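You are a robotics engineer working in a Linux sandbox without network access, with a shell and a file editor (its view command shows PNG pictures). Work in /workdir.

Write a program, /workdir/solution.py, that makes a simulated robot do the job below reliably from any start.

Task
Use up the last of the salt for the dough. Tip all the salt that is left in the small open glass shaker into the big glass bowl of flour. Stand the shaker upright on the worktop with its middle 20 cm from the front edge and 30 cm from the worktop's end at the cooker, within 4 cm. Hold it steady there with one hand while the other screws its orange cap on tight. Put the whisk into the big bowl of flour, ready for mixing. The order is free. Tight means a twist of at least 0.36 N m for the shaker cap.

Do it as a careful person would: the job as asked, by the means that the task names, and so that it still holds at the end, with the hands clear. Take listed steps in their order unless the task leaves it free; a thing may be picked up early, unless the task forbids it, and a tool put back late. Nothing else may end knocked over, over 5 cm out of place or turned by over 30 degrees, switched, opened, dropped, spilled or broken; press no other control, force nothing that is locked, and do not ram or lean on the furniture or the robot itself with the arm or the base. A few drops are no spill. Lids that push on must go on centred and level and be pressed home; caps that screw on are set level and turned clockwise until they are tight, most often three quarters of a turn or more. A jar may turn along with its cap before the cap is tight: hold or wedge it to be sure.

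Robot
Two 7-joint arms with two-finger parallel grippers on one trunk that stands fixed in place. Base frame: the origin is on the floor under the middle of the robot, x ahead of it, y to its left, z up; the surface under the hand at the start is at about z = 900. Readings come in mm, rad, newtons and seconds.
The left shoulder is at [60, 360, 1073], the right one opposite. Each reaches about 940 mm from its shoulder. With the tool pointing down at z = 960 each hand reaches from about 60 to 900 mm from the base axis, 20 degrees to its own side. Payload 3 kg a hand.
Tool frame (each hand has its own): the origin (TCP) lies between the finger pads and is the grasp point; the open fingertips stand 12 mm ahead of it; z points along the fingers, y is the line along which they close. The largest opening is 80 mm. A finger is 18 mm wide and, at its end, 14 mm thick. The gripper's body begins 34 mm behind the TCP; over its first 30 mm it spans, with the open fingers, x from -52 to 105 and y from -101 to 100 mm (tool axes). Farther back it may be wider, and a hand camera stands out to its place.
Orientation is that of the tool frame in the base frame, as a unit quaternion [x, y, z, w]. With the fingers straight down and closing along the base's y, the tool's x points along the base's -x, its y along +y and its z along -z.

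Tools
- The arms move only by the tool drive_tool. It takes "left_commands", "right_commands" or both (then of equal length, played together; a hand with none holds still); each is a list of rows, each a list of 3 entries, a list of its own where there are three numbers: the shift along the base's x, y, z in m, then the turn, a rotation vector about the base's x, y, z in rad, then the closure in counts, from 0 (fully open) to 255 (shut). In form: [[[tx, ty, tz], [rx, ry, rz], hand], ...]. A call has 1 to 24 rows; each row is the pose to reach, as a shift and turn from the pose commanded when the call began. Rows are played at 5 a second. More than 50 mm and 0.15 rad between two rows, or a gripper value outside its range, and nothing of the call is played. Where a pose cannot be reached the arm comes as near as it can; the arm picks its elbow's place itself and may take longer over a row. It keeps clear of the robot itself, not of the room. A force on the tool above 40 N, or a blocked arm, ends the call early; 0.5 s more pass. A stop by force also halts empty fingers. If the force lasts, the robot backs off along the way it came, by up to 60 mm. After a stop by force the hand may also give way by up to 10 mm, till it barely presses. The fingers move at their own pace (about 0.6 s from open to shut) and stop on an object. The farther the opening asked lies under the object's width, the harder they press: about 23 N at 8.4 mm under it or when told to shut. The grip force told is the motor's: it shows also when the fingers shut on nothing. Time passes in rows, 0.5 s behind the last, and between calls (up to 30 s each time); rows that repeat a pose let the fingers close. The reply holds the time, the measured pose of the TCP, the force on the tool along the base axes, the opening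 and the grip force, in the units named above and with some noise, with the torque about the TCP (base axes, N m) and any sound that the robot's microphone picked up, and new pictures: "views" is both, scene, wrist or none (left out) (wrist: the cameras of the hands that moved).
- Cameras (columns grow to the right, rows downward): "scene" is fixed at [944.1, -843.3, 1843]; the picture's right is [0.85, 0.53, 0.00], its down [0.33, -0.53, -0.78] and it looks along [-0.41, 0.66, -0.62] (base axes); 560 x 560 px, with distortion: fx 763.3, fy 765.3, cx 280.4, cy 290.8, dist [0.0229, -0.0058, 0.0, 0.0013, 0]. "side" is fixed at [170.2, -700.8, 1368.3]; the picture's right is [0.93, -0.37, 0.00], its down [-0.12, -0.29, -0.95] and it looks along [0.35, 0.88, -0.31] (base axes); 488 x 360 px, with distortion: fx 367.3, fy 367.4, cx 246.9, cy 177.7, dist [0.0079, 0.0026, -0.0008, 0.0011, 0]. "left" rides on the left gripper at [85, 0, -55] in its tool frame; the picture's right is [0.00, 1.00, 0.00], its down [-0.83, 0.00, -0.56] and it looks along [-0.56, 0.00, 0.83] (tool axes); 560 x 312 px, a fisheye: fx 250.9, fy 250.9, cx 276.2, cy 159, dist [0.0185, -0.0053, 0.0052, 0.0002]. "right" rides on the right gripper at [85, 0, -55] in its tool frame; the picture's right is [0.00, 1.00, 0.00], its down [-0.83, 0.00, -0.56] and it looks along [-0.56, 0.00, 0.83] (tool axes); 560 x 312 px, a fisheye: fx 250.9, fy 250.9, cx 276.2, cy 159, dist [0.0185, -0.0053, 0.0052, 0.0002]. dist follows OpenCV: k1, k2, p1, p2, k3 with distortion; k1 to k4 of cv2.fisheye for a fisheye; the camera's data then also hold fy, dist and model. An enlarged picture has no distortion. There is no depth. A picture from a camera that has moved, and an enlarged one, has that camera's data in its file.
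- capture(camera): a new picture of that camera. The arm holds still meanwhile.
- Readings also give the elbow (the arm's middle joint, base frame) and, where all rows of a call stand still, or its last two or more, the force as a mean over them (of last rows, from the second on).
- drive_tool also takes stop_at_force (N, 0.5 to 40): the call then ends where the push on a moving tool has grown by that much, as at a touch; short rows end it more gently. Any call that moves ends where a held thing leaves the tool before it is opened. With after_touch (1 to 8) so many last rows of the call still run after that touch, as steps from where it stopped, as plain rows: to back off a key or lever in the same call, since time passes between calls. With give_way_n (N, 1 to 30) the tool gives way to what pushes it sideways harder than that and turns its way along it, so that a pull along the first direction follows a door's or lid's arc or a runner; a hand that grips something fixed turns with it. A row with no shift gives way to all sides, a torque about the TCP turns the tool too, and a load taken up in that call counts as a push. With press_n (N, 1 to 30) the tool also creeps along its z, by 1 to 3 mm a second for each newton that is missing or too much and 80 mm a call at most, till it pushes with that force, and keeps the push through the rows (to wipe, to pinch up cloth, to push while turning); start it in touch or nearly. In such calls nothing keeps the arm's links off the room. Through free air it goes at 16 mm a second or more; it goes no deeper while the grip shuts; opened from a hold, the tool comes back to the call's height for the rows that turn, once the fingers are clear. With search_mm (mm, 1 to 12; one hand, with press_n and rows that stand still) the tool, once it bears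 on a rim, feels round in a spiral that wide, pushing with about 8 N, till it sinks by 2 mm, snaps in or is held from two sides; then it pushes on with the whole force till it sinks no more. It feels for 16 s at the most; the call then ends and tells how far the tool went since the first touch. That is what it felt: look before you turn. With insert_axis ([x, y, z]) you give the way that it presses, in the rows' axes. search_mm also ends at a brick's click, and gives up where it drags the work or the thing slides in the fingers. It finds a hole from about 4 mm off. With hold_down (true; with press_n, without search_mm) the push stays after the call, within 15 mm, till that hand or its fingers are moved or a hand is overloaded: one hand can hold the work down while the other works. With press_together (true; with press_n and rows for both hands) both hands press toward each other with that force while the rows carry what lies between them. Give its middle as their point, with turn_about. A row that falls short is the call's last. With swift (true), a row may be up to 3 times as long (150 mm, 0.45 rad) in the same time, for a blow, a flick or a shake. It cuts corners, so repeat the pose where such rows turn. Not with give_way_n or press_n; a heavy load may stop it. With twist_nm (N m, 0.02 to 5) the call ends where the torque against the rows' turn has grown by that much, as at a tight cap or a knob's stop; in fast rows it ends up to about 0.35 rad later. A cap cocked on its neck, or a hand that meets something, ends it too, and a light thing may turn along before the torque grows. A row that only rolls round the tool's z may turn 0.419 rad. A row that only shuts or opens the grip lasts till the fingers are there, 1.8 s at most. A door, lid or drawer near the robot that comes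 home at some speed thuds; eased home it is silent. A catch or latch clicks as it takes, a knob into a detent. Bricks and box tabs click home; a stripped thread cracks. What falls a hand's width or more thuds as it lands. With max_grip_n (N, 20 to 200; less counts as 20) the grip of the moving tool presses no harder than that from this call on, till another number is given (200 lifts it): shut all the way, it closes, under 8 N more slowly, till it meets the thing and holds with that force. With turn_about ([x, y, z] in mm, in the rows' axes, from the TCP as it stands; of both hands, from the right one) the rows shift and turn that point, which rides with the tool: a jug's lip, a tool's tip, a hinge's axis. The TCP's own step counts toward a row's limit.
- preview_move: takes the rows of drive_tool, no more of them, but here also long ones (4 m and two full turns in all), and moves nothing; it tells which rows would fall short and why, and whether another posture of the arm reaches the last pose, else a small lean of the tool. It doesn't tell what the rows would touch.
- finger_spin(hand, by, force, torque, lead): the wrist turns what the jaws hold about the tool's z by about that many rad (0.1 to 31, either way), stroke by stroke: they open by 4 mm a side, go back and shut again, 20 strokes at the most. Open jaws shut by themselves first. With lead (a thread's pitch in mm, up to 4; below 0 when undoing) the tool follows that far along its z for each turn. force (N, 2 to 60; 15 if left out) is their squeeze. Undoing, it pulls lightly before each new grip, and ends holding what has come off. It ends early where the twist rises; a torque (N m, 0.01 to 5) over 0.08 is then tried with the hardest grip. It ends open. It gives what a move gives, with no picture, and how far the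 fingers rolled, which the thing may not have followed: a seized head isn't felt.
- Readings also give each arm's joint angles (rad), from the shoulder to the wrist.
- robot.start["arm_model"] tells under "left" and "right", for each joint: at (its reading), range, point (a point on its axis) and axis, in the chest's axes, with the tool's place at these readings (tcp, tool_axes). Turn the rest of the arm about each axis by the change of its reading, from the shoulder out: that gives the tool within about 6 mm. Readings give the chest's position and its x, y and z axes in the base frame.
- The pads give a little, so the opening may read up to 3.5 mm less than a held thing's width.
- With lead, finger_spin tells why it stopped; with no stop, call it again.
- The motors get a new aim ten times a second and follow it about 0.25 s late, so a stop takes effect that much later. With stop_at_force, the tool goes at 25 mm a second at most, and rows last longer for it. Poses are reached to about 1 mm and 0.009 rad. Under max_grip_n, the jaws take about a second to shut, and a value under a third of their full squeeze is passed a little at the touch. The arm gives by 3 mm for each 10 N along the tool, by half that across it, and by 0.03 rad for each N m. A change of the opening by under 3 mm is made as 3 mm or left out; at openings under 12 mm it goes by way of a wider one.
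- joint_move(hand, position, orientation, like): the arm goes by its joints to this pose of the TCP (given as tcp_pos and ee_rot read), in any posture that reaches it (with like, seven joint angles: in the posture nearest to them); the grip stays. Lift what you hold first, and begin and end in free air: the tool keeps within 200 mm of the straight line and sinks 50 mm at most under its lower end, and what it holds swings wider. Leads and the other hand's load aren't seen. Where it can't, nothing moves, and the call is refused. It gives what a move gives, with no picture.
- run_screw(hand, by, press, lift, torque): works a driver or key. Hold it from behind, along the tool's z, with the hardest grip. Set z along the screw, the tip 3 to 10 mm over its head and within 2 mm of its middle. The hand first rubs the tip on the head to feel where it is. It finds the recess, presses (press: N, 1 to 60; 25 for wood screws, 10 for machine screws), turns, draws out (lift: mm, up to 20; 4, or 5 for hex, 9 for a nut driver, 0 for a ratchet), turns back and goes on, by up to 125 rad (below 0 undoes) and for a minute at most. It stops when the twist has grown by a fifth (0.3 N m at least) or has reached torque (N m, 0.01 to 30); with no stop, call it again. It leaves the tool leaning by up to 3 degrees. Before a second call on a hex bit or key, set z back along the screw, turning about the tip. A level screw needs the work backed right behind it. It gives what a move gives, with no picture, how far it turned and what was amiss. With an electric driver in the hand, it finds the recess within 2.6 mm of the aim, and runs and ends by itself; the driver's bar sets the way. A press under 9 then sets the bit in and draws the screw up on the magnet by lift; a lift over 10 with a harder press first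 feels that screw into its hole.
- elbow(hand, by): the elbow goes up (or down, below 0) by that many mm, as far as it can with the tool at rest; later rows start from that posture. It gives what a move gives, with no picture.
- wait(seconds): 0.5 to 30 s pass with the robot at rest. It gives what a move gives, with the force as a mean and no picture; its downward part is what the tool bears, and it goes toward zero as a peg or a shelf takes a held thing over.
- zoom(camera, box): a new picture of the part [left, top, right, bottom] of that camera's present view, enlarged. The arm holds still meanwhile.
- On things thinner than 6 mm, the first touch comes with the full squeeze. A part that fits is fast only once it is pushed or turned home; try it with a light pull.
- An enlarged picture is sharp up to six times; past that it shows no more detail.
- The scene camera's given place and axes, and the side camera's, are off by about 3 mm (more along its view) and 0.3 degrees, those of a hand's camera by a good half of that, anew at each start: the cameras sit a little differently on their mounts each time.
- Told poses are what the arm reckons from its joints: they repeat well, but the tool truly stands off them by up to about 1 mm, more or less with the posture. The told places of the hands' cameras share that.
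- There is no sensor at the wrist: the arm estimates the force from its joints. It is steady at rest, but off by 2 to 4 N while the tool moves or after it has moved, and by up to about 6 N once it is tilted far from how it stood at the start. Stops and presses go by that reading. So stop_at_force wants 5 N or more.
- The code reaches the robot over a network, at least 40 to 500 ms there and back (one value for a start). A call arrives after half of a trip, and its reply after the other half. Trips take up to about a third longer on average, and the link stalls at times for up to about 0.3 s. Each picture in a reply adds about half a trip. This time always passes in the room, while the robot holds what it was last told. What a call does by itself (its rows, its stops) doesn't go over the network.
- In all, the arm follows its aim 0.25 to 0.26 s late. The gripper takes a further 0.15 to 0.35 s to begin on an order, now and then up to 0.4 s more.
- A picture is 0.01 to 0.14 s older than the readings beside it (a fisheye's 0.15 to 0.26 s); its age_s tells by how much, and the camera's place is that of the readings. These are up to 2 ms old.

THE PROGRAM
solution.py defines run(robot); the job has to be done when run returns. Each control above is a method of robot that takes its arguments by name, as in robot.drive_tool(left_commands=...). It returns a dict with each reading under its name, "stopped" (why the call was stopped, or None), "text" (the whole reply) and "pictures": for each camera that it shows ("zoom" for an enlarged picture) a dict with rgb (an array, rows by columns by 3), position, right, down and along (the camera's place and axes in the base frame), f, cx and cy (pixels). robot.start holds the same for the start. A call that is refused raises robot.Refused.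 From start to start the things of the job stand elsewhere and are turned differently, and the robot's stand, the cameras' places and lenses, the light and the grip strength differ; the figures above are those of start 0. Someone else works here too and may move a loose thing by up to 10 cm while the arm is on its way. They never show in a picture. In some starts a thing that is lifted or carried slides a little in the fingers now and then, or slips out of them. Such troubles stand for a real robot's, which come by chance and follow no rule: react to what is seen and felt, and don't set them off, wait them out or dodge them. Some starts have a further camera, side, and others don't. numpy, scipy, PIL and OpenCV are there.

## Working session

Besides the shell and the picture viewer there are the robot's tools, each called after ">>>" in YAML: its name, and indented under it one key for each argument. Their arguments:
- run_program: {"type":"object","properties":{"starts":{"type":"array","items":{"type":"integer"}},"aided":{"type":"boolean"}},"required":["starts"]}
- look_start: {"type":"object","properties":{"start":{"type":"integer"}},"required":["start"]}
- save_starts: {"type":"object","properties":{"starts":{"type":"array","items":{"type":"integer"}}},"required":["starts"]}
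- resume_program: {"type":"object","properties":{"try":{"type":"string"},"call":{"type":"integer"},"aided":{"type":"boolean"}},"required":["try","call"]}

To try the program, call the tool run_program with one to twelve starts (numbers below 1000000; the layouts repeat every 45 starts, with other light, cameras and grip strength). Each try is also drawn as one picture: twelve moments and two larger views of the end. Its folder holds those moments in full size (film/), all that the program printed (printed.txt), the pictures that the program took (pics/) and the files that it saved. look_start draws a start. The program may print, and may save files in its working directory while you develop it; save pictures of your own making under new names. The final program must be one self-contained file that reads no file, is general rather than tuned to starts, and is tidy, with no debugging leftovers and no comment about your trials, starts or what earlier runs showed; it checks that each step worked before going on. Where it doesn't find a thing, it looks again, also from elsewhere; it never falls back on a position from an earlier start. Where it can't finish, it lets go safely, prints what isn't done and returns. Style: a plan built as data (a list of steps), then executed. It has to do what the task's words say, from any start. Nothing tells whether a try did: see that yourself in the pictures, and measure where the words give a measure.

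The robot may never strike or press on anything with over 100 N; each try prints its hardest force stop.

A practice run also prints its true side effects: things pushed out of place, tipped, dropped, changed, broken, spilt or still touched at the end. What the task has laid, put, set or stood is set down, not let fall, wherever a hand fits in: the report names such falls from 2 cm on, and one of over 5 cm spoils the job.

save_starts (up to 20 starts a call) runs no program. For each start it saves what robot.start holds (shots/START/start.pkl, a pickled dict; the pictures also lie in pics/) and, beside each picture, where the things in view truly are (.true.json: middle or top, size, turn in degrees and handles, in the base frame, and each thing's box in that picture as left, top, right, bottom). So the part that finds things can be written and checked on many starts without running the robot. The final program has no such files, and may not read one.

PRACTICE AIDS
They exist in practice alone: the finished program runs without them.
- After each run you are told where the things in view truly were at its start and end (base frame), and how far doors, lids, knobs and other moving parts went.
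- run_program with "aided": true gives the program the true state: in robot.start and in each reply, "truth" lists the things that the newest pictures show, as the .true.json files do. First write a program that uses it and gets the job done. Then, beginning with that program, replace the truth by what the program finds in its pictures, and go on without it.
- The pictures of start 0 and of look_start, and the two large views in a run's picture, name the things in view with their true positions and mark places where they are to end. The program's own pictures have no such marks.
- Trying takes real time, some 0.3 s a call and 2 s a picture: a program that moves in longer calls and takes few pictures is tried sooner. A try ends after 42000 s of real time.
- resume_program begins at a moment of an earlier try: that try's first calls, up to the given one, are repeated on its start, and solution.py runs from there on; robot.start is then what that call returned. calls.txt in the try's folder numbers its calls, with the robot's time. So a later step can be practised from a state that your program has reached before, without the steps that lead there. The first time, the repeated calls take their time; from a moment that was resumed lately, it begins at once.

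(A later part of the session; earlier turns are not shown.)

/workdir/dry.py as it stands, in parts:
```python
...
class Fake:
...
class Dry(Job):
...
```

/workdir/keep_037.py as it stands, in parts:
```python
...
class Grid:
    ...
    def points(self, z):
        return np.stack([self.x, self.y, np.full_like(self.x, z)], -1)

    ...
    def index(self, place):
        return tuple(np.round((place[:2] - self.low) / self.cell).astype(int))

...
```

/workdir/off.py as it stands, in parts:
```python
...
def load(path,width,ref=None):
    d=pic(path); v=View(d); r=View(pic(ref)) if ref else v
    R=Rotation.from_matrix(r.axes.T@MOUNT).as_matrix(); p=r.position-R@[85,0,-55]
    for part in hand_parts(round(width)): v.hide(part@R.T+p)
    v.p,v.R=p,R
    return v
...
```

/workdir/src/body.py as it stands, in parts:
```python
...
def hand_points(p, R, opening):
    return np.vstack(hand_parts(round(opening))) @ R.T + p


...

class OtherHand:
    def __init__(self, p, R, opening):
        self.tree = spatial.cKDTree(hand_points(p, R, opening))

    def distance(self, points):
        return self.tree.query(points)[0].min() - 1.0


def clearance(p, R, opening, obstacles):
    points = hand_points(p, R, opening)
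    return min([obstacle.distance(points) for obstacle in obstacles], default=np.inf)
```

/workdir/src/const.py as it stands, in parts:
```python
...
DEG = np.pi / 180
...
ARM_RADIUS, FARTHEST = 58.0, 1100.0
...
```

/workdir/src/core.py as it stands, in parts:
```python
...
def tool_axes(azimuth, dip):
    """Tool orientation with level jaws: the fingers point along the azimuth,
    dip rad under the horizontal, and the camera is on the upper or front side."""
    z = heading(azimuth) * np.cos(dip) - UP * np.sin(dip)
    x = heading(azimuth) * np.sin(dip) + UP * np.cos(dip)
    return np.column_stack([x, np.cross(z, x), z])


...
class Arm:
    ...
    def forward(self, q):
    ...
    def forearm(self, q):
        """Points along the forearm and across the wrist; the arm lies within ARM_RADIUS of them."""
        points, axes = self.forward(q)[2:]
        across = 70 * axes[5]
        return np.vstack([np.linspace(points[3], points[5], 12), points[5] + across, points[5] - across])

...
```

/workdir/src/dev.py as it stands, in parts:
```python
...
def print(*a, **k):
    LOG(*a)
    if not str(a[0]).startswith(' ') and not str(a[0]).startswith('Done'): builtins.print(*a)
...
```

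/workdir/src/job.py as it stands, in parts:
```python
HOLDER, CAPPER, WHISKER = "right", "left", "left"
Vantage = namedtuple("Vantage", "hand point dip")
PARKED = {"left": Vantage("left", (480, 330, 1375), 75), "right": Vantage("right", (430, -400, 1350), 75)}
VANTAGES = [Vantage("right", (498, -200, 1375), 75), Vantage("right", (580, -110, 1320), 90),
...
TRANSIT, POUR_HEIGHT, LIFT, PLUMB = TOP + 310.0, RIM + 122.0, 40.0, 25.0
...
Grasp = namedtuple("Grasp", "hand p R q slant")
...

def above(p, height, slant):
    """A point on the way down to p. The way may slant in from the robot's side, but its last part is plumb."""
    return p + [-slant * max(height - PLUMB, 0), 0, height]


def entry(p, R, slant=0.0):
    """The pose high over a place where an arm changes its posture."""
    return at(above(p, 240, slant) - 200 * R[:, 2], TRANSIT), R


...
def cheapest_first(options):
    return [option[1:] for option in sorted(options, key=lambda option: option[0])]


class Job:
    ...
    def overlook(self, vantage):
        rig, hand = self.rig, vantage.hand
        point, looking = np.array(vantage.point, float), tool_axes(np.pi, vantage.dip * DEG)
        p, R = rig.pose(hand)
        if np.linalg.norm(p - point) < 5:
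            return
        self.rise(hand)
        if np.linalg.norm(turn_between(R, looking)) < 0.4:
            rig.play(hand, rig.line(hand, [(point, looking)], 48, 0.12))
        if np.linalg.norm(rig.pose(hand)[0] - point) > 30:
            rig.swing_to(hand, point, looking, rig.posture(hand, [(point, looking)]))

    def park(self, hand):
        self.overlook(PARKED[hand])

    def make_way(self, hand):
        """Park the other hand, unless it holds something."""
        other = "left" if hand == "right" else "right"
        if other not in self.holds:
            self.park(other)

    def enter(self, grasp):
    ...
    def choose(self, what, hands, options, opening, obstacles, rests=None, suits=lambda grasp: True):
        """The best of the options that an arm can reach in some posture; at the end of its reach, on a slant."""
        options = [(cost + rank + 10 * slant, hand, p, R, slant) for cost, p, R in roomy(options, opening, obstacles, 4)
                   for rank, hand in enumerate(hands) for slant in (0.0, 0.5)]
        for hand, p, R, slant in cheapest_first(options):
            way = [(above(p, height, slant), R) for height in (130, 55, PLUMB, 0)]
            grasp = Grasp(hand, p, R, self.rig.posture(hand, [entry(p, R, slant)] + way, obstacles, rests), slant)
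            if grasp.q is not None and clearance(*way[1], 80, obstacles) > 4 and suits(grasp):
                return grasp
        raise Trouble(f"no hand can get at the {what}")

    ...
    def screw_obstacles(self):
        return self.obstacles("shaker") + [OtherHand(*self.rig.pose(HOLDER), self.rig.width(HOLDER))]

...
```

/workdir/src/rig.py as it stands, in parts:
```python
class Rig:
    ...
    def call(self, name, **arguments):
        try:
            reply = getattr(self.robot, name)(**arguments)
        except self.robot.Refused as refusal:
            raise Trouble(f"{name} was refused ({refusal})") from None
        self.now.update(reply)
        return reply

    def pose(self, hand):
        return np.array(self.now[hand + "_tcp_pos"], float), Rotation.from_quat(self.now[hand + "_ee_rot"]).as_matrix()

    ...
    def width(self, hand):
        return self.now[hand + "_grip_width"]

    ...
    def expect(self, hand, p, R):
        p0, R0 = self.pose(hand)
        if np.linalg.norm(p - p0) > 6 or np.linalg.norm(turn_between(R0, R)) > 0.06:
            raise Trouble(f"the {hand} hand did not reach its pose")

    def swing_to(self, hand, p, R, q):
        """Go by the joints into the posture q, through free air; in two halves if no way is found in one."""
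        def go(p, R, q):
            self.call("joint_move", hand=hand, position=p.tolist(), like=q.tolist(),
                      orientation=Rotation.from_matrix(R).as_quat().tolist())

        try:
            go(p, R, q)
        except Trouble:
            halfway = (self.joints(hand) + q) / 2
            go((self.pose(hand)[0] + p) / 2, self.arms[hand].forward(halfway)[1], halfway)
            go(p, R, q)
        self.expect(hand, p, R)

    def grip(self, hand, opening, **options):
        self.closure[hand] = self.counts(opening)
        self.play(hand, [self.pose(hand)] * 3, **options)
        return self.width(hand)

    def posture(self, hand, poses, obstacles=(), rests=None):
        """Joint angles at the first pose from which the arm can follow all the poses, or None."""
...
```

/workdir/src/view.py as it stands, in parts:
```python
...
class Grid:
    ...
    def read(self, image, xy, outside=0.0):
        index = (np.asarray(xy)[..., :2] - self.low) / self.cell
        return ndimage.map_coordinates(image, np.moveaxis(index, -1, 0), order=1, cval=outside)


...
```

```bash
cd /workdir; grep -n "class Arm" -A120 src/core.py; sed -n 310,372p src/job.py; cat mk.sh; cat dry.py | head -120
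```

```text
42:class Arm:
43-    """Kinematics of one arm, to choose postures that keep clear of the joints' limits."""
44-
45-    def __init__(self, model, chest, chest_axes):
46-        axes = np.array(chest_axes, float).T
47-        self.home = np.array(model["at"])
48-        self.low, self.high = np.array(model["range"]).T
49-        self.points = np.array(model["point"]) @ axes.T + chest
50-        self.axes = np.array([unit(a) for a in model["axis"]]) @ axes.T
51-        self.tcp = axes @ model["tcp"] + chest
52-        self.tool = Rotation.from_matrix(axes @ np.array(model["tool_axes"]).T).as_matrix()
53-
54-    def forward(self, q):
55-        R, t = np.eye(3), np.zeros(3)
56-        points, axes = np.empty((7, 3)), np.empty((7, 3))
57-        for i in range(7):
58-            points[i], axes[i] = R @ self.points[i] + t, R @ self.axes[i]
59-            R = R @ turn(self.axes[i] * (q[i] - self.home[i]))
60-            t = points[i] - R @ self.points[i]
61-        return R @ self.tcp + t, R @ self.tool, points, axes
62-
63-    def overreach(self, p, R):
64-        """By how much the stretched arm falls short of where that pose needs its wrist."""
65-        shoulder, elbow, wrist = self.points[[0, 3, 5]]
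66-        have, want = (shoulder - p) @ R, (wrist - self.tcp) @ self.tool
67-        gap = np.hypot(np.hypot(*have[:2]) - np.hypot(*want[:2]), have[2] - want[2])
68-        return gap - np.linalg.norm(elbow - shoulder) - np.linalg.norm(wrist - elbow)
69-
70-    def solve(self, p, R, seed, rest=None, slack=1.0, margin=0.06, steps=80):
71-        if self.overreach(p, R) > slack:
72-            return None
73-        q = np.array(seed, float)
74-        low, high = self.low + margin, self.high - margin
75-        for k in range(steps):
76-            p0, R0, points, axes = self.forward(q)
77-            e = np.r_[(p - p0) / 300.0, turn_between(R0, R)]
78-            J = np.vstack([np.cross(axes, p0 - points).T / 300.0, axes.T])
79-            free = np.ones(7)
80-            for _ in range(2):
81-                Jf = J * free
82-                inverse = Jf.T @ np.linalg.inv(Jf @ Jf.T + 1e-3 * np.eye(6))
83-                dq = inverse @ e
84-                if rest is not None and k < steps - 15:
85-                    pull = 0.3 * (rest - q) * np.array([1, 1, 1, .3, .5, .3, .1]) * free
86-                    dq += pull - inverse @ (Jf @ pull)
87-                stuck = ((q <= low) & (dq < 0)) | ((q >= high) & (dq > 0))
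88-                if not stuck.any():
89-                    break
90-                free[stuck] = 0
91-            q = np.clip(q + dq * min(1.0, 0.3 / (np.abs(dq).max() + 1e-9)), low, high)
92-            if np.abs(dq).max() < 1e-3:
93-                break
94-        p0, R0 = self.forward(q)[:2]
95-        ok = np.linalg.norm(p - p0) < slack and np.linalg.norm(turn_between(R0, R)) < 0.01 * slack
96-        return q if ok else None
97-
98-    def forearm(self, q):
99-        """Points along the forearm and across the wrist; the arm lies within ARM_RADIUS of them."""
100-        points, axes = self.forward(q)[2:]
101-        across = 70 * axes[5]
102-        return np.vstack([np.linspace(points[3], points[5], 12), points[5] + across, points[5] - across])
103-
104-    def follows(self, q, poses, obstacles=(), slack=1.0):
105-        if any(self.overreach(p, R) > slack for p, R in poses):
106-            return False
107-        for p, R in poses:
108-            q = self.solve(p, R, q, slack=slack)
109-            if q is None or any(obstacle.distance(self.forearm(q)) < ARM_RADIUS for obstacle in obstacles):
110-                return False
111-        return True
112-
113-    def upright_rests(self, p):
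114-        """Elbow-up postures that face p, with the last joint in three parts of its range."""
115-        dx, dy = (p - self.points[0])[:2]
116-        facing = np.arctan2(dy, dx) * self.axes[0][2]
117-        return [[facing, 0.3, 0, 1.8, 0, 1.2, self.low[6] + share * (self.high[6] - self.low[6])]
118-                for share in (0.5, 0.15, 0.85)]
        rig = self.rig
        options = [(abs(angle - 100) / 30, at(self.shaker, TOP + height), tool_axes(self.bearing(angle), dip))
                   for angle in range(60, 106, 5)]
        grasp = self.choose("shaker", [HOLDER], options, 80, self.obstacles("shaker"), SIDE_REST)
        p, R = grasp.p, grasp.R
        back = -75 * unit(at(R[:, 2], 0))
        self.enter(grasp)
        self.release(HOLDER, 80)
        rig.move(HOLDER, p + back + UP * 100, R)
        sight = self.sight_capped_shaker if self.cap_is_on else self.sight_shaker
        seen = sight(HOLDER, Sighting(self.shaker))
        if seen is None or apart(seen.point, p) > 15:
            raise Trouble("the shaker is no longer in its place")
        p = at(seen.point, p[2])
        rig.move(HOLDER, p + back + UP * 25, R)
        rig.travel(HOLDER, [(p + back, R), (p, R)], step=5, stop_at_force=9)
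        self.close_on(HOLDER, "shaker", SHAKER_GRIP)

    def ring_in_hand(self, middle, axis):
        """The middle and the axis of the shaker's mouth in the holding hand's frame, from a guess at them."""
        p, R = self.rig.pose(HOLDER)
        view = self.rig.zoom(HOLDER, p + R @ middle, 40)
        for slide in (0, 8, 16):
            found = fit_ring(view, p + R @ (middle - slide * axis), R @ axis, R[:, 1])
            if found is not None:
                return (found[0] - p) @ R, found[1] @ R
        raise Trouble("the shaker is not seen in the hand")

    def lift_shaker(self):
        self.hold_shaker(63.0, 8 * DEG)
        p, R = self.rig.pose(HOLDER)
        self.held_ring = self.ring_in_hand((at(p, MOUTH) - p) @ R, UP @ R)
        self.carry(HOLDER, [(at(p, POUR_HEIGHT), R)])
        mouth, axis = self.ring_in_hand(*self.held_ring)
        if np.linalg.norm(mouth - self.held_ring[0]) > 12 or axis @ self.held_ring[1] < np.cos(12 * DEG):
            raise Trouble("the shaker has slid in the fingers")

    def tipping_poses(self):
        """Poses that roll the shaker over sideways with its mouth above the middle of the bowl."""
        for azimuth in map(self.bearing, (75, 60, 90, 45)):
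            R = tool_axes(azimuth, 4 * DEG)
            over = at(self.bowl - 32 * heading(azimuth + np.pi / 2), POUR_HEIGHT)
            poses = [(over, turn(-R[:, 2] * roll * DEG) @ R) for roll in (0, 85, 170)]
            if self.rig.arms[HOLDER].follows(self.rig.joints(HOLDER), poses):
                return poses
        raise Trouble("the hand cannot tip the shaker over the bowl")

    def pour(self):
        for _ in range(3):
            bowl, poses = self.bowl, self.tipping_poses()
            self.carry(HOLDER, poses[:1])
            if self.sight_bowl(CAPPER) is not None and apart(self.bowl, bowl) < 20:
                break
        else:
            raise Trouble("the bowl is not seen under the shaker")
        self.rig.travel(HOLDER, poses[1:], swing=0.08)
        self.rig.call("wait", seconds=1.5)
        self.carry(HOLDER, poses[1::-1], swing=0.14)

    def stand_shaker(self):
        hold = self.holds[HOLDER]
        self.carry(HOLDER, [(at(self.stand_point(), POUR_HEIGHT), hold.R)])
        mouth, axis = self.ring_in_hand(*self.held_ring)
#!/bin/bash
cd /workdir
cat src/const.py src/core.py src/view.py src/see.py src/body.py src/rig.py src/job.py > solution.py
[ "$1" = final ] || cat src/dev.py $1 >> solution.py
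python3 -c "import solution" && wc -l solution.py
"""Kinematics-only dry run of the whole job over random layouts."""
import sys,os
os.environ['OMP_NUM_THREADS']='1'; os.environ['OPENBLAS_NUM_THREADS']='1'
exec(open('off.py').read())
exec(open('src/job.py').read())
cv2.setNumThreads(1)
st=pickle.load(open('shots/27/start.pkl','rb'))
def best(arm,p,R,q):
    r=arm.solve(p,R,q)
    if r is not None: return r
    keep=[]; f=arm.forward
    arm.forward=lambda q:(keep.append(np.array(q)),f(q))[1]
    arm.solve(p,R,q,margin=0.02,slack=1e4); del arm.forward
    return keep[-1]
class Fake:
    class Refused(Exception): pass
    def __init__(s):
        s.start=dict(st); s.arms={h:Arm(st['arm_model'][h],st['chest position'],st['chest axes']) for h in('left','right')}
        s.q={h:np.array(st[h+'_joint angles']) for h in s.arms}; s.w={h:80. for h in s.arms}; s.want=None; s.short=0
    def reply(s):
        d={'stopped':None}
        for h in s.arms:
            p,R=s.arms[h].forward(s.q[h])[:2]
            d.update({h+'_tcp_pos':p,h+'_ee_rot':Rotation.from_matrix(R).as_quat(),h+'_joint angles':s.q[h],h+'_grip_width':s.w[h],h+'_wrist_torque':[0,0,0]})
        return d
    def capture(s,camera): return dict(s.reply(),pictures=st['pictures'])
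    def wait(s,**k): return s.reply()
    def joint_move(s,hand,position,orientation,like):
        s.q[hand]=np.array(like); return s.reply()
    def drive_tool(s,left_commands=None,right_commands=None,**k):
        h='left' if left_commands else 'right'; rows=left_commands or right_commands
        arm=s.arms[h]; p0,R0=arm.forward(s.q[h])[:2]
        for t,w,c in rows:
            p,R=p0+np.array(t)*1000,turn(w)@R0
            s.q[h]=best(arm,p,R,s.q[h])
            e=np.linalg.norm(arm.forward(s.q[h])[0]-p)
            if s.bowl is not None:
                g=Pillar(s.bowl,BOWL_RADIUS,RIM); d=g.distance(arm.forearm(s.q[h]))-ARM_RADIUS
                if d<s.near[0]: s.near=(round(d),h,s.action)
                if s.action not in ('lay_whisk','check_whisk'):
                    d=g.distance(hand_points(*arm.forward(s.q[h])[:2],s.w[h]))
                    if d<s.hnear[0]: s.hnear=(round(d),h,s.action)
            if p[2]<1150 and e>s.short: s.short=e; s.where=(h,np.round(p),s.action)
        s.w[h]=80*(1-c/255) if c<255 else (s.want or s.w[h])
        s.want=None
        return s.reply()
class Dry(Job):
    def sight_worktop(s,h,_): return Worktop(s.L['corner'],s.L.get('az',0.))
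    def sight_bowl(s,h,_=None): s.bowl=s.L['bowl']+np.r_[s.rng.normal(0,1.5,2),0]; return s.bowl
    def sight_shaker(s,h,e):
        s.shaker=s.L['shaker'] if e is None else e.point; return Sighting(s.shaker)
    def sight_cap(s,h,e,top=0): return Sighting(s.L['cap']) if e is None else e
    def sight_whisk(s,h,e): s.whisk=s.L['whisk']; return s.whisk
    def close_on(s,h,what,width,**k): s.rig.robot.want=width; Job.close_on(s,h,what,width,**k)
    def ring_in_hand(s,m,a): return m,a
    def cap_in_hand(s,t,a,m): return t,a
    def check_empty(s): pass
    def shift_shaker(s):
        Job.shift_shaker(s); s.L0=getattr(s,'L0',0)+1; s.L=dict(s.L,shaker=s.shaker)
        if s.L0>1: s.notes.append('hop')
    def check_whisk(s): pass
    def stroke(s,*a,**k): Job.stroke(s,*a,**k); return False,0.6
    def lay_whisk(s):
        Job.lay_whisk(s); p,R=s.rig.pose('left'); p=p+70*R[:,2]
        if os.environ.get('V'): s.notes.append(f"lay handle az {np.degrees(np.arctan2(*(p-s.bowl)[1::-1])):.0f} dip {np.degrees(np.arcsin(-R[2,2])):.0f}")
    def choose(s,what,*a,**k):
        g=Job.choose(s,what,*a,**k)
        if g.slant: s.notes.append(f'slant {what}')
        if os.environ.get('V') and g.R[2,2]<-0.5 and what!='cap': s.notes.append(f"{g.hand[0]}{np.degrees(np.arctan2(g.R[0,1],-g.R[1,1])):.0f}/{np.degrees(np.arctan2(-g.R[2,2],g.R[2,0])):.0f} room {clearance(g.p,g.R,a[2],a[3]):.0f}" if what=='shaker' else f"skew {np.degrees(np.arcsin(g.R[:,1]@heading(s.whisk.azimuth))):.0f} shift {(g.p-s.whisk.point)@heading(s.whisk.azimuth):.0f} lean {np.degrees(np.arccos(min(1,-g.R[2,2]))):.0f}")
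        if os.environ.get('V') and (g.R[2,2]>-0.5 or what=='cap'): s.notes.append(f"{what} az {np.degrees(np.arctan2(g.R[1,2],g.R[0,2])):.0f} q {np.round(g.q,1).tolist()}")
        return g
    def carry_pose(s,*a):
        p,R=Job.carry_pose(s,*a)
        if os.environ.get('V'): s.notes.append(f"to {np.round(p).tolist()} az {np.degrees(np.arctan2(R[1,2],R[0,2])):.0f} dip {np.degrees(np.arcsin(-R[2,2])):.0f}")
        return p,R
Rig.zoom=lambda *a:None; Rig.look=lambda *a:None
fit_mouth=lambda v,c:c; kept_outline=lambda a,b:1
def seg(p,a,b):
    t=np.clip((p-a)[:2]@(b-a)[:2]/((b-a)[:2]@(b-a)[:2]),0,1); return apart(p,a+t*(b-a))
def layout(rng,wild):
    c=np.array([rng.choice([350,400,400,450]),rng.choice([-500,-450,-450,-400]),900.])
    while 1:
        b=c+([190,520,0] if rng.random()<.4 else [rng.uniform(90,190),rng.uniform(480,600),0])
        break
    while 1:
        s=c+[rng.uniform(260,525),rng.uniform(230,540),98]
        if apart(s,b)>190 and s[0]<945: break
    cap=c+[80,300,21.5]
    while wild:
        cap=c+[80,300,21.5]+rng.uniform(0,100)*heading(rng.uniform(0,6.3))
        if cap[0]>c[0]+25 and apart(cap,b)>175 and apart(cap,s)>70: break
    while 1:
        m=c+[rng.uniform(40,230),rng.uniform(730,1000),14]; az=rng.uniform(-np.pi,np.pi)
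        a,e=m-136*heading(az),m+110*heading(az)
        if seg(b,a,e)>160 and (wild or apart(m-69*heading(az),b)>215) and min(a[0],e[0])>c[0]-30: break
    return dict(corner=c,bowl=b,shaker=s,cap=cap,whisk=Sighting(m-69*heading(az),az))
def one(seed,wild,L=None):
    rng=np.random.default_rng(seed); L=L or layout(rng,wild); rb=Fake(); job=Dry(rb); job.L,job.rng,job.notes=L,rng,[]
    rb.action='';rb.where=None; rb.bowl=L['bowl']; rb.near=rb.hnear=(999,); t0=time.time()
    for step in PLAN:
        try:
            for a in step.actions: rb.action=a.__name__; getattr(job,a.__name__)()
        except Trouble as t:
            job.notes.append(f'FAIL {a.__name__}: {t}'); rb.action='let_go'; job.let_go()
    if rb.near[0]<0: job.notes.append(f'ARM {rb.near}')
    if rb.hnear[0]<2: job.notes.append(f'HAND {rb.hnear}')
    if time.time()-t0>20: job.notes.append(f'{time.time()-t0:.0f}s')
    if rb.short>4: job.notes.append(f'short {rb.short:.0f} {rb.where}')
    r=lambda v:np.round(v[:2]).astype(int).tolist()
    print(seed,job.notes or 'ok','| c',r(L['corner']),'b',r(L['bowl']),'s',r(L['shaker']),'cap',r(L['cap']),'w',r(L['whisk'].point),round(np.degrees(L['whisk'].azimuth)),flush=True)
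if __name__=='__main__':
    for seed in range(int(sys.argv[1]),int(sys.argv[2])): one(seed,len(sys.argv)>3)
```

```bash
cd /workdir; cat > t_park.py <<'EOF'
import sys
src=open('dry.py').read().split("if __name__")[0]
exec(src)
rb=Fake(); rb.bowl=None; job=Dry(rb); rig=job.rig
def parked_q(h):
    v=PARKED[h]; return rig.posture(h,[(np.array(v.point,float),tool_axes(np.pi,v.dip*DEG))])
qr=parked_q('right'); print(np.round(qr,2), np.round(rig.arms['right'].forward(qr)[2]))
fr=rig.arms['right'].forearm(qr); hr=hand_points(*rig.arms['right'].forward(qr)[:2],80)
from scipy import spatial
for p,az,dip in (((338,-240,1210),44.8,50),((347.7,-231.4,1210),44.7,55)):
    R=tool_axes(az*DEG,dip*DEG); p=np.array(p,float)
    q=rig.posture('left',[(p,R)])
    fl=rig.arms['left'].forearm(q); hl=hand_points(p,R,80)
    d=lambda a,b: spatial.cKDTree(a).query(b)[0].min()
    print(np.round(q,2),'ff',d(fr,fl),'fh',d(fr,hl),'hf',d(hr,fl),'hh',d(hr,hl))
print(ARM_RADIUS)
EOF
python3 t_park.py; grep -h "choose cap" runs/03[5-9]_*/log.txt 2>/dev/null | cut -c1-130 | sort | uniq | head -70; grep -n "right_joint\|right_elbow" runs/039_start4770/calls.txt | head -3; head -c 600 runs/039_start4770/calls.txt
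```

```text
[-0.11 -0.29  0.02  1.62 -0.02  2.08 -0.11] [[  60. -360. 1073.]
 [  60. -360. 1073.]
 [ -31. -350. 1376.]
 [  48. -357. 1399.]
 [ 399. -391. 1573.]
 [ 399. -391. 1573.]
 [ 456. -400. 1447.]]
[ 1.38  0.66 -0.08  0.82 -0.6   1.98 -1.2 ] ff 127.24837546942746 fh 60.338048903091114 hf 171.66180384105343 hh 50.64907560411238
[ 1.33  0.58 -0.05  0.93 -0.54  1.9  -1.18] ff 139.76882839965157 fh 67.8444411678718 hf 162.58696871769408 hh 42.11149174965052
58.0
    -> choose cap left [ 428.5 -148.7  917.7] [44.8 50. ] [ 1.4  0.7 -0.1  0.8 -0.6  2.  -1.2] room 15
    -> choose cap left [ 428.8 -150.6  917.3] [44.7 55. ] [ 1.3  0.6 -0.   0.9 -0.5  1.9 -1.2] room 12
    -> choose cap left [ 429.3 -149.5  917.7] [44.8 50. ] [ 1.4  0.7 -0.1  0.8 -0.6  2.  -1.2] room 16
    -> choose cap left [478.2 -97.1 916.7] [20. 65.] [ 1.   0.   0.1  1.7 -0.4  1.4 -1.6] room 33
    -> choose cap left [482.4 -99.8 916.7] [20. 65.] [ 1.   0.1  0.1  1.7 -0.4  1.4 -1.6] room 32
    -> choose cap left [517.6 -92.7 916.7] [-25.  65.] [ 0.9 -0.2  0.   2.1 -0.2  0.9 -2.6] room 40
1 0.2 s capture
2 0.6 s capture
3 2.3 s drive_tool
4 3.9 s drive_tool
5 4.2 s capture
6 6.7 s drive_tool
7 7.0 s capture
8 9.6 s drive_tool
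9 9.9 s capture
10 11.2 s zoom
11 11.7 s capture
12 16.1 s joint_move
13 17.5 s drive_tool
14 19.3 s drive_tool
15 19.6 s zoom
16 21.3 s drive_tool
17 21.6 s zoom
18 23.4 s drive_tool
19 26.6 s drive_tool
20 28.4 s drive_tool
21 28.7 s capture
22 30.5 s drive_tool
23 33.9 s drive_tool
24 36.5 s drive_tool
25 38.6 s drive_tool
26 40.8 s drive_tool
27 43.3 s drive_tool
28 48.2 s joint_move
29 50.0 s drive_tool
30 52.1 s drive_tool
31 52.4 s zoom
32 54.2 s dr
```

```bash
cd /workdir; cp -r src src_bak_039; python3 - <<'EOF'
import re
s=open('src/rig.py').read()
a=s.index('    def swing_to'); b=s.index('    def grip')
s=s[:a]+'''    def swing_to(self, hand, p, R, q):
        """Go by the joints into the posture q, through free air."""
        self.call("joint_move", hand=hand, position=p.tolist(), like=q.tolist(),
                  orientation=Rotation.from_matrix(R).as_quat().tolist())
        self.expect(hand, p, R)

'''+s[b:]
open('src/rig.py','w').write(s)
s=open('src/body.py').read()
a=s.index('class OtherHand'); b=s.index('def clearance')
s=s[:a]+'''class Cloud:
    """Room taken by a part of the robot: all that lies within a radius of some points."""

    def __init__(self, points, radius):
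        self.tree, self.radius = spatial.cKDTree(points), radius

    def distance(self, points):
        return self.tree.query(points)[0].min() - self.radius


'''+s[b:]
open('src/body.py','w').write(s)
s=open('src/job.py').read()
s=s.replace('''[OtherHand(*self.rig.pose(HOLDER), self.rig.width(HOLDER))]''','''[Cloud(hand_points(*self.rig.pose(HOLDER), self.rig.width(HOLDER)), 1.0)]''')
s=s.replace('''Vantage = namedtuple("Vantage", "hand point dip")
''','''OTHER = {"left": "right", "right": "left"}
Vantage = namedtuple("Vantage", "hand point dip")
''')
s=s.replace('''def above(p, height, slant):''','''def pose_at(vantage):
    return np.array(vantage.point, float), tool_axes(np.pi, vantage.dip * DEG)


def above(p, height, slant):''')
s=s.replace('''        point, looking = np.array(vantage.point, float), tool_axes(np.pi, vantage.dip * DEG)
''','''        point, looking = pose_at(vantage)
''')
s=s.replace('''        other = "left" if hand == "right" else "right"
        if other not in self.holds:
            self.park(other)
''','''        if OTHER[hand] not in self.holds:
            self.park(OTHER[hand])

    def parked_forearm(self, hand):
        return Cloud(self.rig.arms[hand].forearm(self.rig.posture(hand, [pose_at(PARKED[hand])])), ARM_RADIUS)
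''')
s=s.replace('''        for hand, p, R, slant in cheapest_first(options):
            way = [(above(p, height, slant), R) for height in (130, 55, PLUMB, 0)]
            grasp = Grasp(hand, p, R, self.rig.posture(hand, [entry(p, R, slant)] + way, obstacles, rests), slant)
            if grasp.q is not None and clearance(*way[1], 80, obstacles) > 4 and suits(grasp):
                return grasp
''','''        beside = {hand: [self.parked_forearm(OTHER[hand])] for hand in hands}
        for hand, p, R, slant in cheapest_first(options):
            way = [entry(p, R, slant)] + [(above(p, height, slant), R) for height in (130, 55, PLUMB, 0)]
            if clearance(*way[0], 80, beside[hand]) > 12 and clearance(*way[2], 80, obstacles) > 4:
                grasp = Grasp(hand, p, R, self.rig.posture(hand, way, obstacles, rests), slant)
                if grasp.q is not None and suits(grasp):
                    return grasp
''')
open('src/job.py','w').write(s)
EOF
grep -n OtherHand src/*.py *.py | grep -v "^keep\|^solution" | head; cat off.py | head -20; diff <(sed -n '/def swing_to/,/def grip/p' keep_037.py) <(sed -n '/def swing_to/,/def grip/p' src/rig.py); nproc; cat t_rot.py; cat t_hard2.py
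```

```text
t5.py:17:    hold=OtherHand(at(G,957),tool_axes(rad(100),rad(4)),42)
import pickle,glob,json,time,re,sys,os
from PIL import Image
for f in ['const','core','view','see','body','rig']: exec(open(f'/workdir/src/{f}.py').read())
np.set_printoptions(precision=2,suppress=True,linewidth=220)
def pic(path):
    d=json.load(open(path[:-4]+'.json')); d['rgb']=np.array(Image.open(path).convert('RGB')); return d
MOUNT=np.array([[0,1,0],[-.829,0,-.559],[-.559,0,.829]])
def load(path,width,ref=None):
    d=pic(path); v=View(d); r=View(pic(ref)) if ref else v
    R=Rotation.from_matrix(r.axes.T@MOUNT).as_matrix(); p=r.position-R@[85,0,-55]
    for part in hand_parts(round(width)): v.hide(part@R.T+p)
    v.p,v.R=p,R
    return v
def tinted(v): return np.uint8(v.rgb*np.where(v.clear[...,None],1,[1,0.6,0.6]))
def dots(im,v,P,c=(0,255,0)):
    for u in v.project(np.reshape(P,(-1,3)))[0]: cv2.circle(im,(int(round(u[0]*8)),int(round(u[1]*8))),8,c,-1,cv2.LINE_AA,3)
    return im
def saved(path):
    d=pickle.load(open(path,'rb')); v=View(d['picture']); v.d=d
    for h,(p,R) in d['poses'].items():
2
import dry
from dry import *
def rotated(L,W):
    c=L['corner']; f=lambda p:at(W.point(*(p-c)[:2]),p[2])
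    return dict(corner=W.corner,az=W.azimuth,bowl=f(L['bowl']),shaker=f(L['shaker']),cap=f(L['cap']),whisk=Sighting(f(L['whisk'].point),L['whisk'].azimuth+W.azimuth))
if __name__=='__main__':
  W=Worktop(np.array([247.,-248,900]),-45*DEG)
  if len(sys.argv)==1:
    az=-122*DEG
    one(0,False,dict(corner=W.corner,az=W.azimuth,bowl=np.array([746.,-14,900]),shaker=np.array([904.,-292,998]),cap=np.array([516,-92,921.5]),whisk=Sighting(np.array([862,302,914])-69*heading(az),az)))
  else:
    for seed in range(int(sys.argv[1]),int(sys.argv[2])):
        rng=np.random.default_rng(seed)
        while 1:
            W=Worktop(np.array([247.,-248,900]),-45*DEG); W.corner=W.point(rng.choice([0,0,50]),rng.choice([-50,0,0,50]))
            L=rotated(layout(rng,False),W)
            if apart(L['whisk'].point+69*heading(L['whisk'].azimuth),(60,360))<830 and apart(L['shaker'],(60,-360))<880: break
        one(seed,False,L)
import dry
from dry import *
cases=[((400,-400),(590,120),(924,51)),((450,-500),(640,20),(836,-25)),((450,-450),(640,70),(835,40)),((450,-450),(640,70),(860,70)),((400,-450),(590,70),(790,70)),((450,-400),(640,120),(830,70)),((450,-500),(640,20),(840,-5)),((450,-500),(640,20),(860,0)),((450,-500),(640,20),(890,-10)),((450,-450),(640,70),(880,20)),((450,-450),(640,70),(900,-20)),((400,-450),(590,70),(915,40))]
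for c,b,s in cases:
    c=at(c,900)
    one(0,False,dict(corner=c,bowl=at(b,900),shaker=at(s,998),cap=c+[80,300,21.5],whisk=Sighting(c+[100,900,14],1.)))
```

```bash
cd /workdir; (timeout 560 python3 dry.py 0 70 > /tmp/new_a.txt 2>&1 &) ; timeout 560 python3 dry.py 100 160 wild > /tmp/new_b.txt 2>&1; sleep 5; wc -l /tmp/new_?.txt; grep -hv " ok " /tmp/new_?.txt | cut -c1-220
```

```text
   64 /tmp/new_a.txt
   60 /tmp/new_b.txt
  124 total
11 ['FAIL take_cap: no hand can get at the cap'] | c [350, -500] b [500, -17] s [629, -230] cap [430, -200] w [523, 449] -47
22 ['FAIL bring_shaker: no hand can get at the shaker', 'FAIL bring_shaker: no hand can get at the shaker'] | c [450, -450] b [640, 70] s [832, 86] cap [530, -150] w [717, 528] -161
28 ["short 7 ('left', array([ 580., -154., 1131.]), 'bring_shaker')"] | c [400, -400] b [567, 84] s [892, 125] cap [480, -100] w [508, 603] -61
52 ['FAIL set_cap: the left hand cannot bring its load to its place'] | c [450, -450] b [592, 31] s [856, 80] cap [530, -150] w [602, 533] -9
56 ['FAIL bring_shaker: no hand can get at the shaker', 'FAIL bring_shaker: no hand can get at the shaker'] | c [400, -450] b [590, 70] s [920, 5] cap [480, -150] w [489, 301] 38
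100 ["short 36 ('left', array([ 633., -153., 1131.]), 'bring_shaker')"] | c [450, -400] b [569, 85] s [919, 112] cap [475, -131] w [673, 473] 178
111 ['FAIL take_cap: no hand can get at the cap'] | c [400, -500] b [590, 20] s [794, -66] cap [539, -151] w [593, 561] -91
122 ['slant cap', "HAND (0, 'left', 'screw_cap')"] | c [450, -400] b [640, 120] s [810, -105] cap [599, -65] w [730, 593] -168
125 ["short 31 ('left', array([ 587., -157., 1131.]), 'bring_shaker')"] | c [400, -400] b [529, 102] s [868, 100] cap [504, -78] w [569, 596] -101
127 ['slant shaker'] | c [400, -500] b [590, 20] s [914, -18] cap [506, -192] w [680, 257] 162
128 ["short 32 ('left', array([ 558., -211., 1144.]), 'bring_shaker')"] | c [400, -450] b [533, 78] s [904, 41] cap [436, -124] w [634, 311] 115
131 ["HAND (0, 'left', 'screw_cap')"] | c [400, -450] b [543, 48] s [897, -41] cap [527, -192] w [577, 401] 80
140 ["HAND (0, 'left', 'screw_cap')"] | c [400, -450] b [561, 57] s [820, -47] cap [489, -104] w [528, 585] -144
```

```bash
cd /workdir; mkdir -p /tmp/old && cp -r src_bak_039 /tmp/old/src_ && rm -rf /tmp/old/src && mv /tmp/old/src_ /tmp/old/src && sed 's#/workdir/src#/tmp/old/src#' off.py > /tmp/old/off.py && sed "s#shots/27#/workdir/shots/27#" dry.py > /tmp/old/dry.py && cd /tmp/old && for s in 11 22 52 56; do python3 dry.py $s $((s+1)); done | cut -c1-200;  python3 dry.py 111 112 w | cut -c1-200; cd /workdir; python3 - <<'EOF'
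import json,glob
for s in range(45):
    f=glob.glob(f'shots/{s}/**/*scene*.true.json',recursive=True)
    d=json.load(open(f[0]))
    if s==0: print(str(d)[:600])
EOF
```

```text
11 ok | c [350, -500] b [500, -17] s [629, -230] cap [430, -200] w [523, 449] -47
22 ['FAIL bring_shaker: no hand can get at the shaker', 'FAIL bring_shaker: no hand can get at the shaker'] | c [450, -450] b [640, 70] s [832, 86] cap [530, -150] w [717, 528] -161
52 ['FAIL set_cap: the left hand cannot bring its load to its place'] | c [450, -450] b [592, 31] s [856, 80] cap [530, -150] w [602, 533] -9
56 ['FAIL bring_shaker: no hand can get at the shaker', 'FAIL bring_shaker: no hand can get at the shaker'] | c [400, -450] b [590, 70] s [920, 5] cap [480, -150] w [489, 301] 38
111 ['slant cap', "HAND (0, 'left', 'screw_cap')"] | c [400, -500] b [590, 20] s [794, -66] cap [539, -151] w [593, 561] -91
{'time_s': 0.0, 'things': [{'name': 'salt shaker', 'centre': [738.0, -44.0, 949.0], 'size': [44.0, 44.0, 98.0], 'yaw': -180.0, 'tilt': 0, 'foot_top_z': [900.0, 998.0], 'box': [424, 397, 458, 459]}, {'name': 'glass mixing bowl', 'centre': [454.0, 34.0, 959.0], 'size': [261.0, 261.0, 118.0], 'yaw': 171.0, 'tilt': 0, 'foot_top_z': [900.0, 1018.0], 'box': [230, 259, 385, 386]}, {'name': 'worktop front', 'top': [475.0, 300.0, 900.0], 'size': [1100.0, 230.0], 'yaw': -90.0}, {'name': 'whisk', 'centre': [445.0, 413.0, 922.0], 'size': [273.0, 65.0, 61.0], 'yaw': 154.0, 'tilt': 5, 'foot_top_z': [880.0, 
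```

```bash
cd /workdir; ls shots/0 shots/0/pics | head -20; python3 - <<'EOF'
from PIL import Image
import glob
fs=[glob.glob(f'shots/{s}/**/*side.png',recursive=True) for s in range(45)]
fs=[f[0] for f in fs if f][:6]
gs=[glob.glob(f'shots/{s}/**/*scene.png',recursive=True)[0] for s in (0,5,11,17,23,29,39,44)]
im=Image.new('RGB',(4*400,2*400))
for k,g in enumerate(gs): im.paste(Image.open(g).convert('RGB').resize((400,400)),(k%4*400,k//4*400))
im.save('/tmp/m1.png')
EOF
```

```text
shots/0:
pics
start.pkl

shots/0/pics:
000_left.json
000_left.png
000_left.true.json
000_right.json
000_right.png
000_right.true.json
000_scene.json
000_scene.png
000_scene.true.json
000_side.json
000_side.png
000_side.true.json
```

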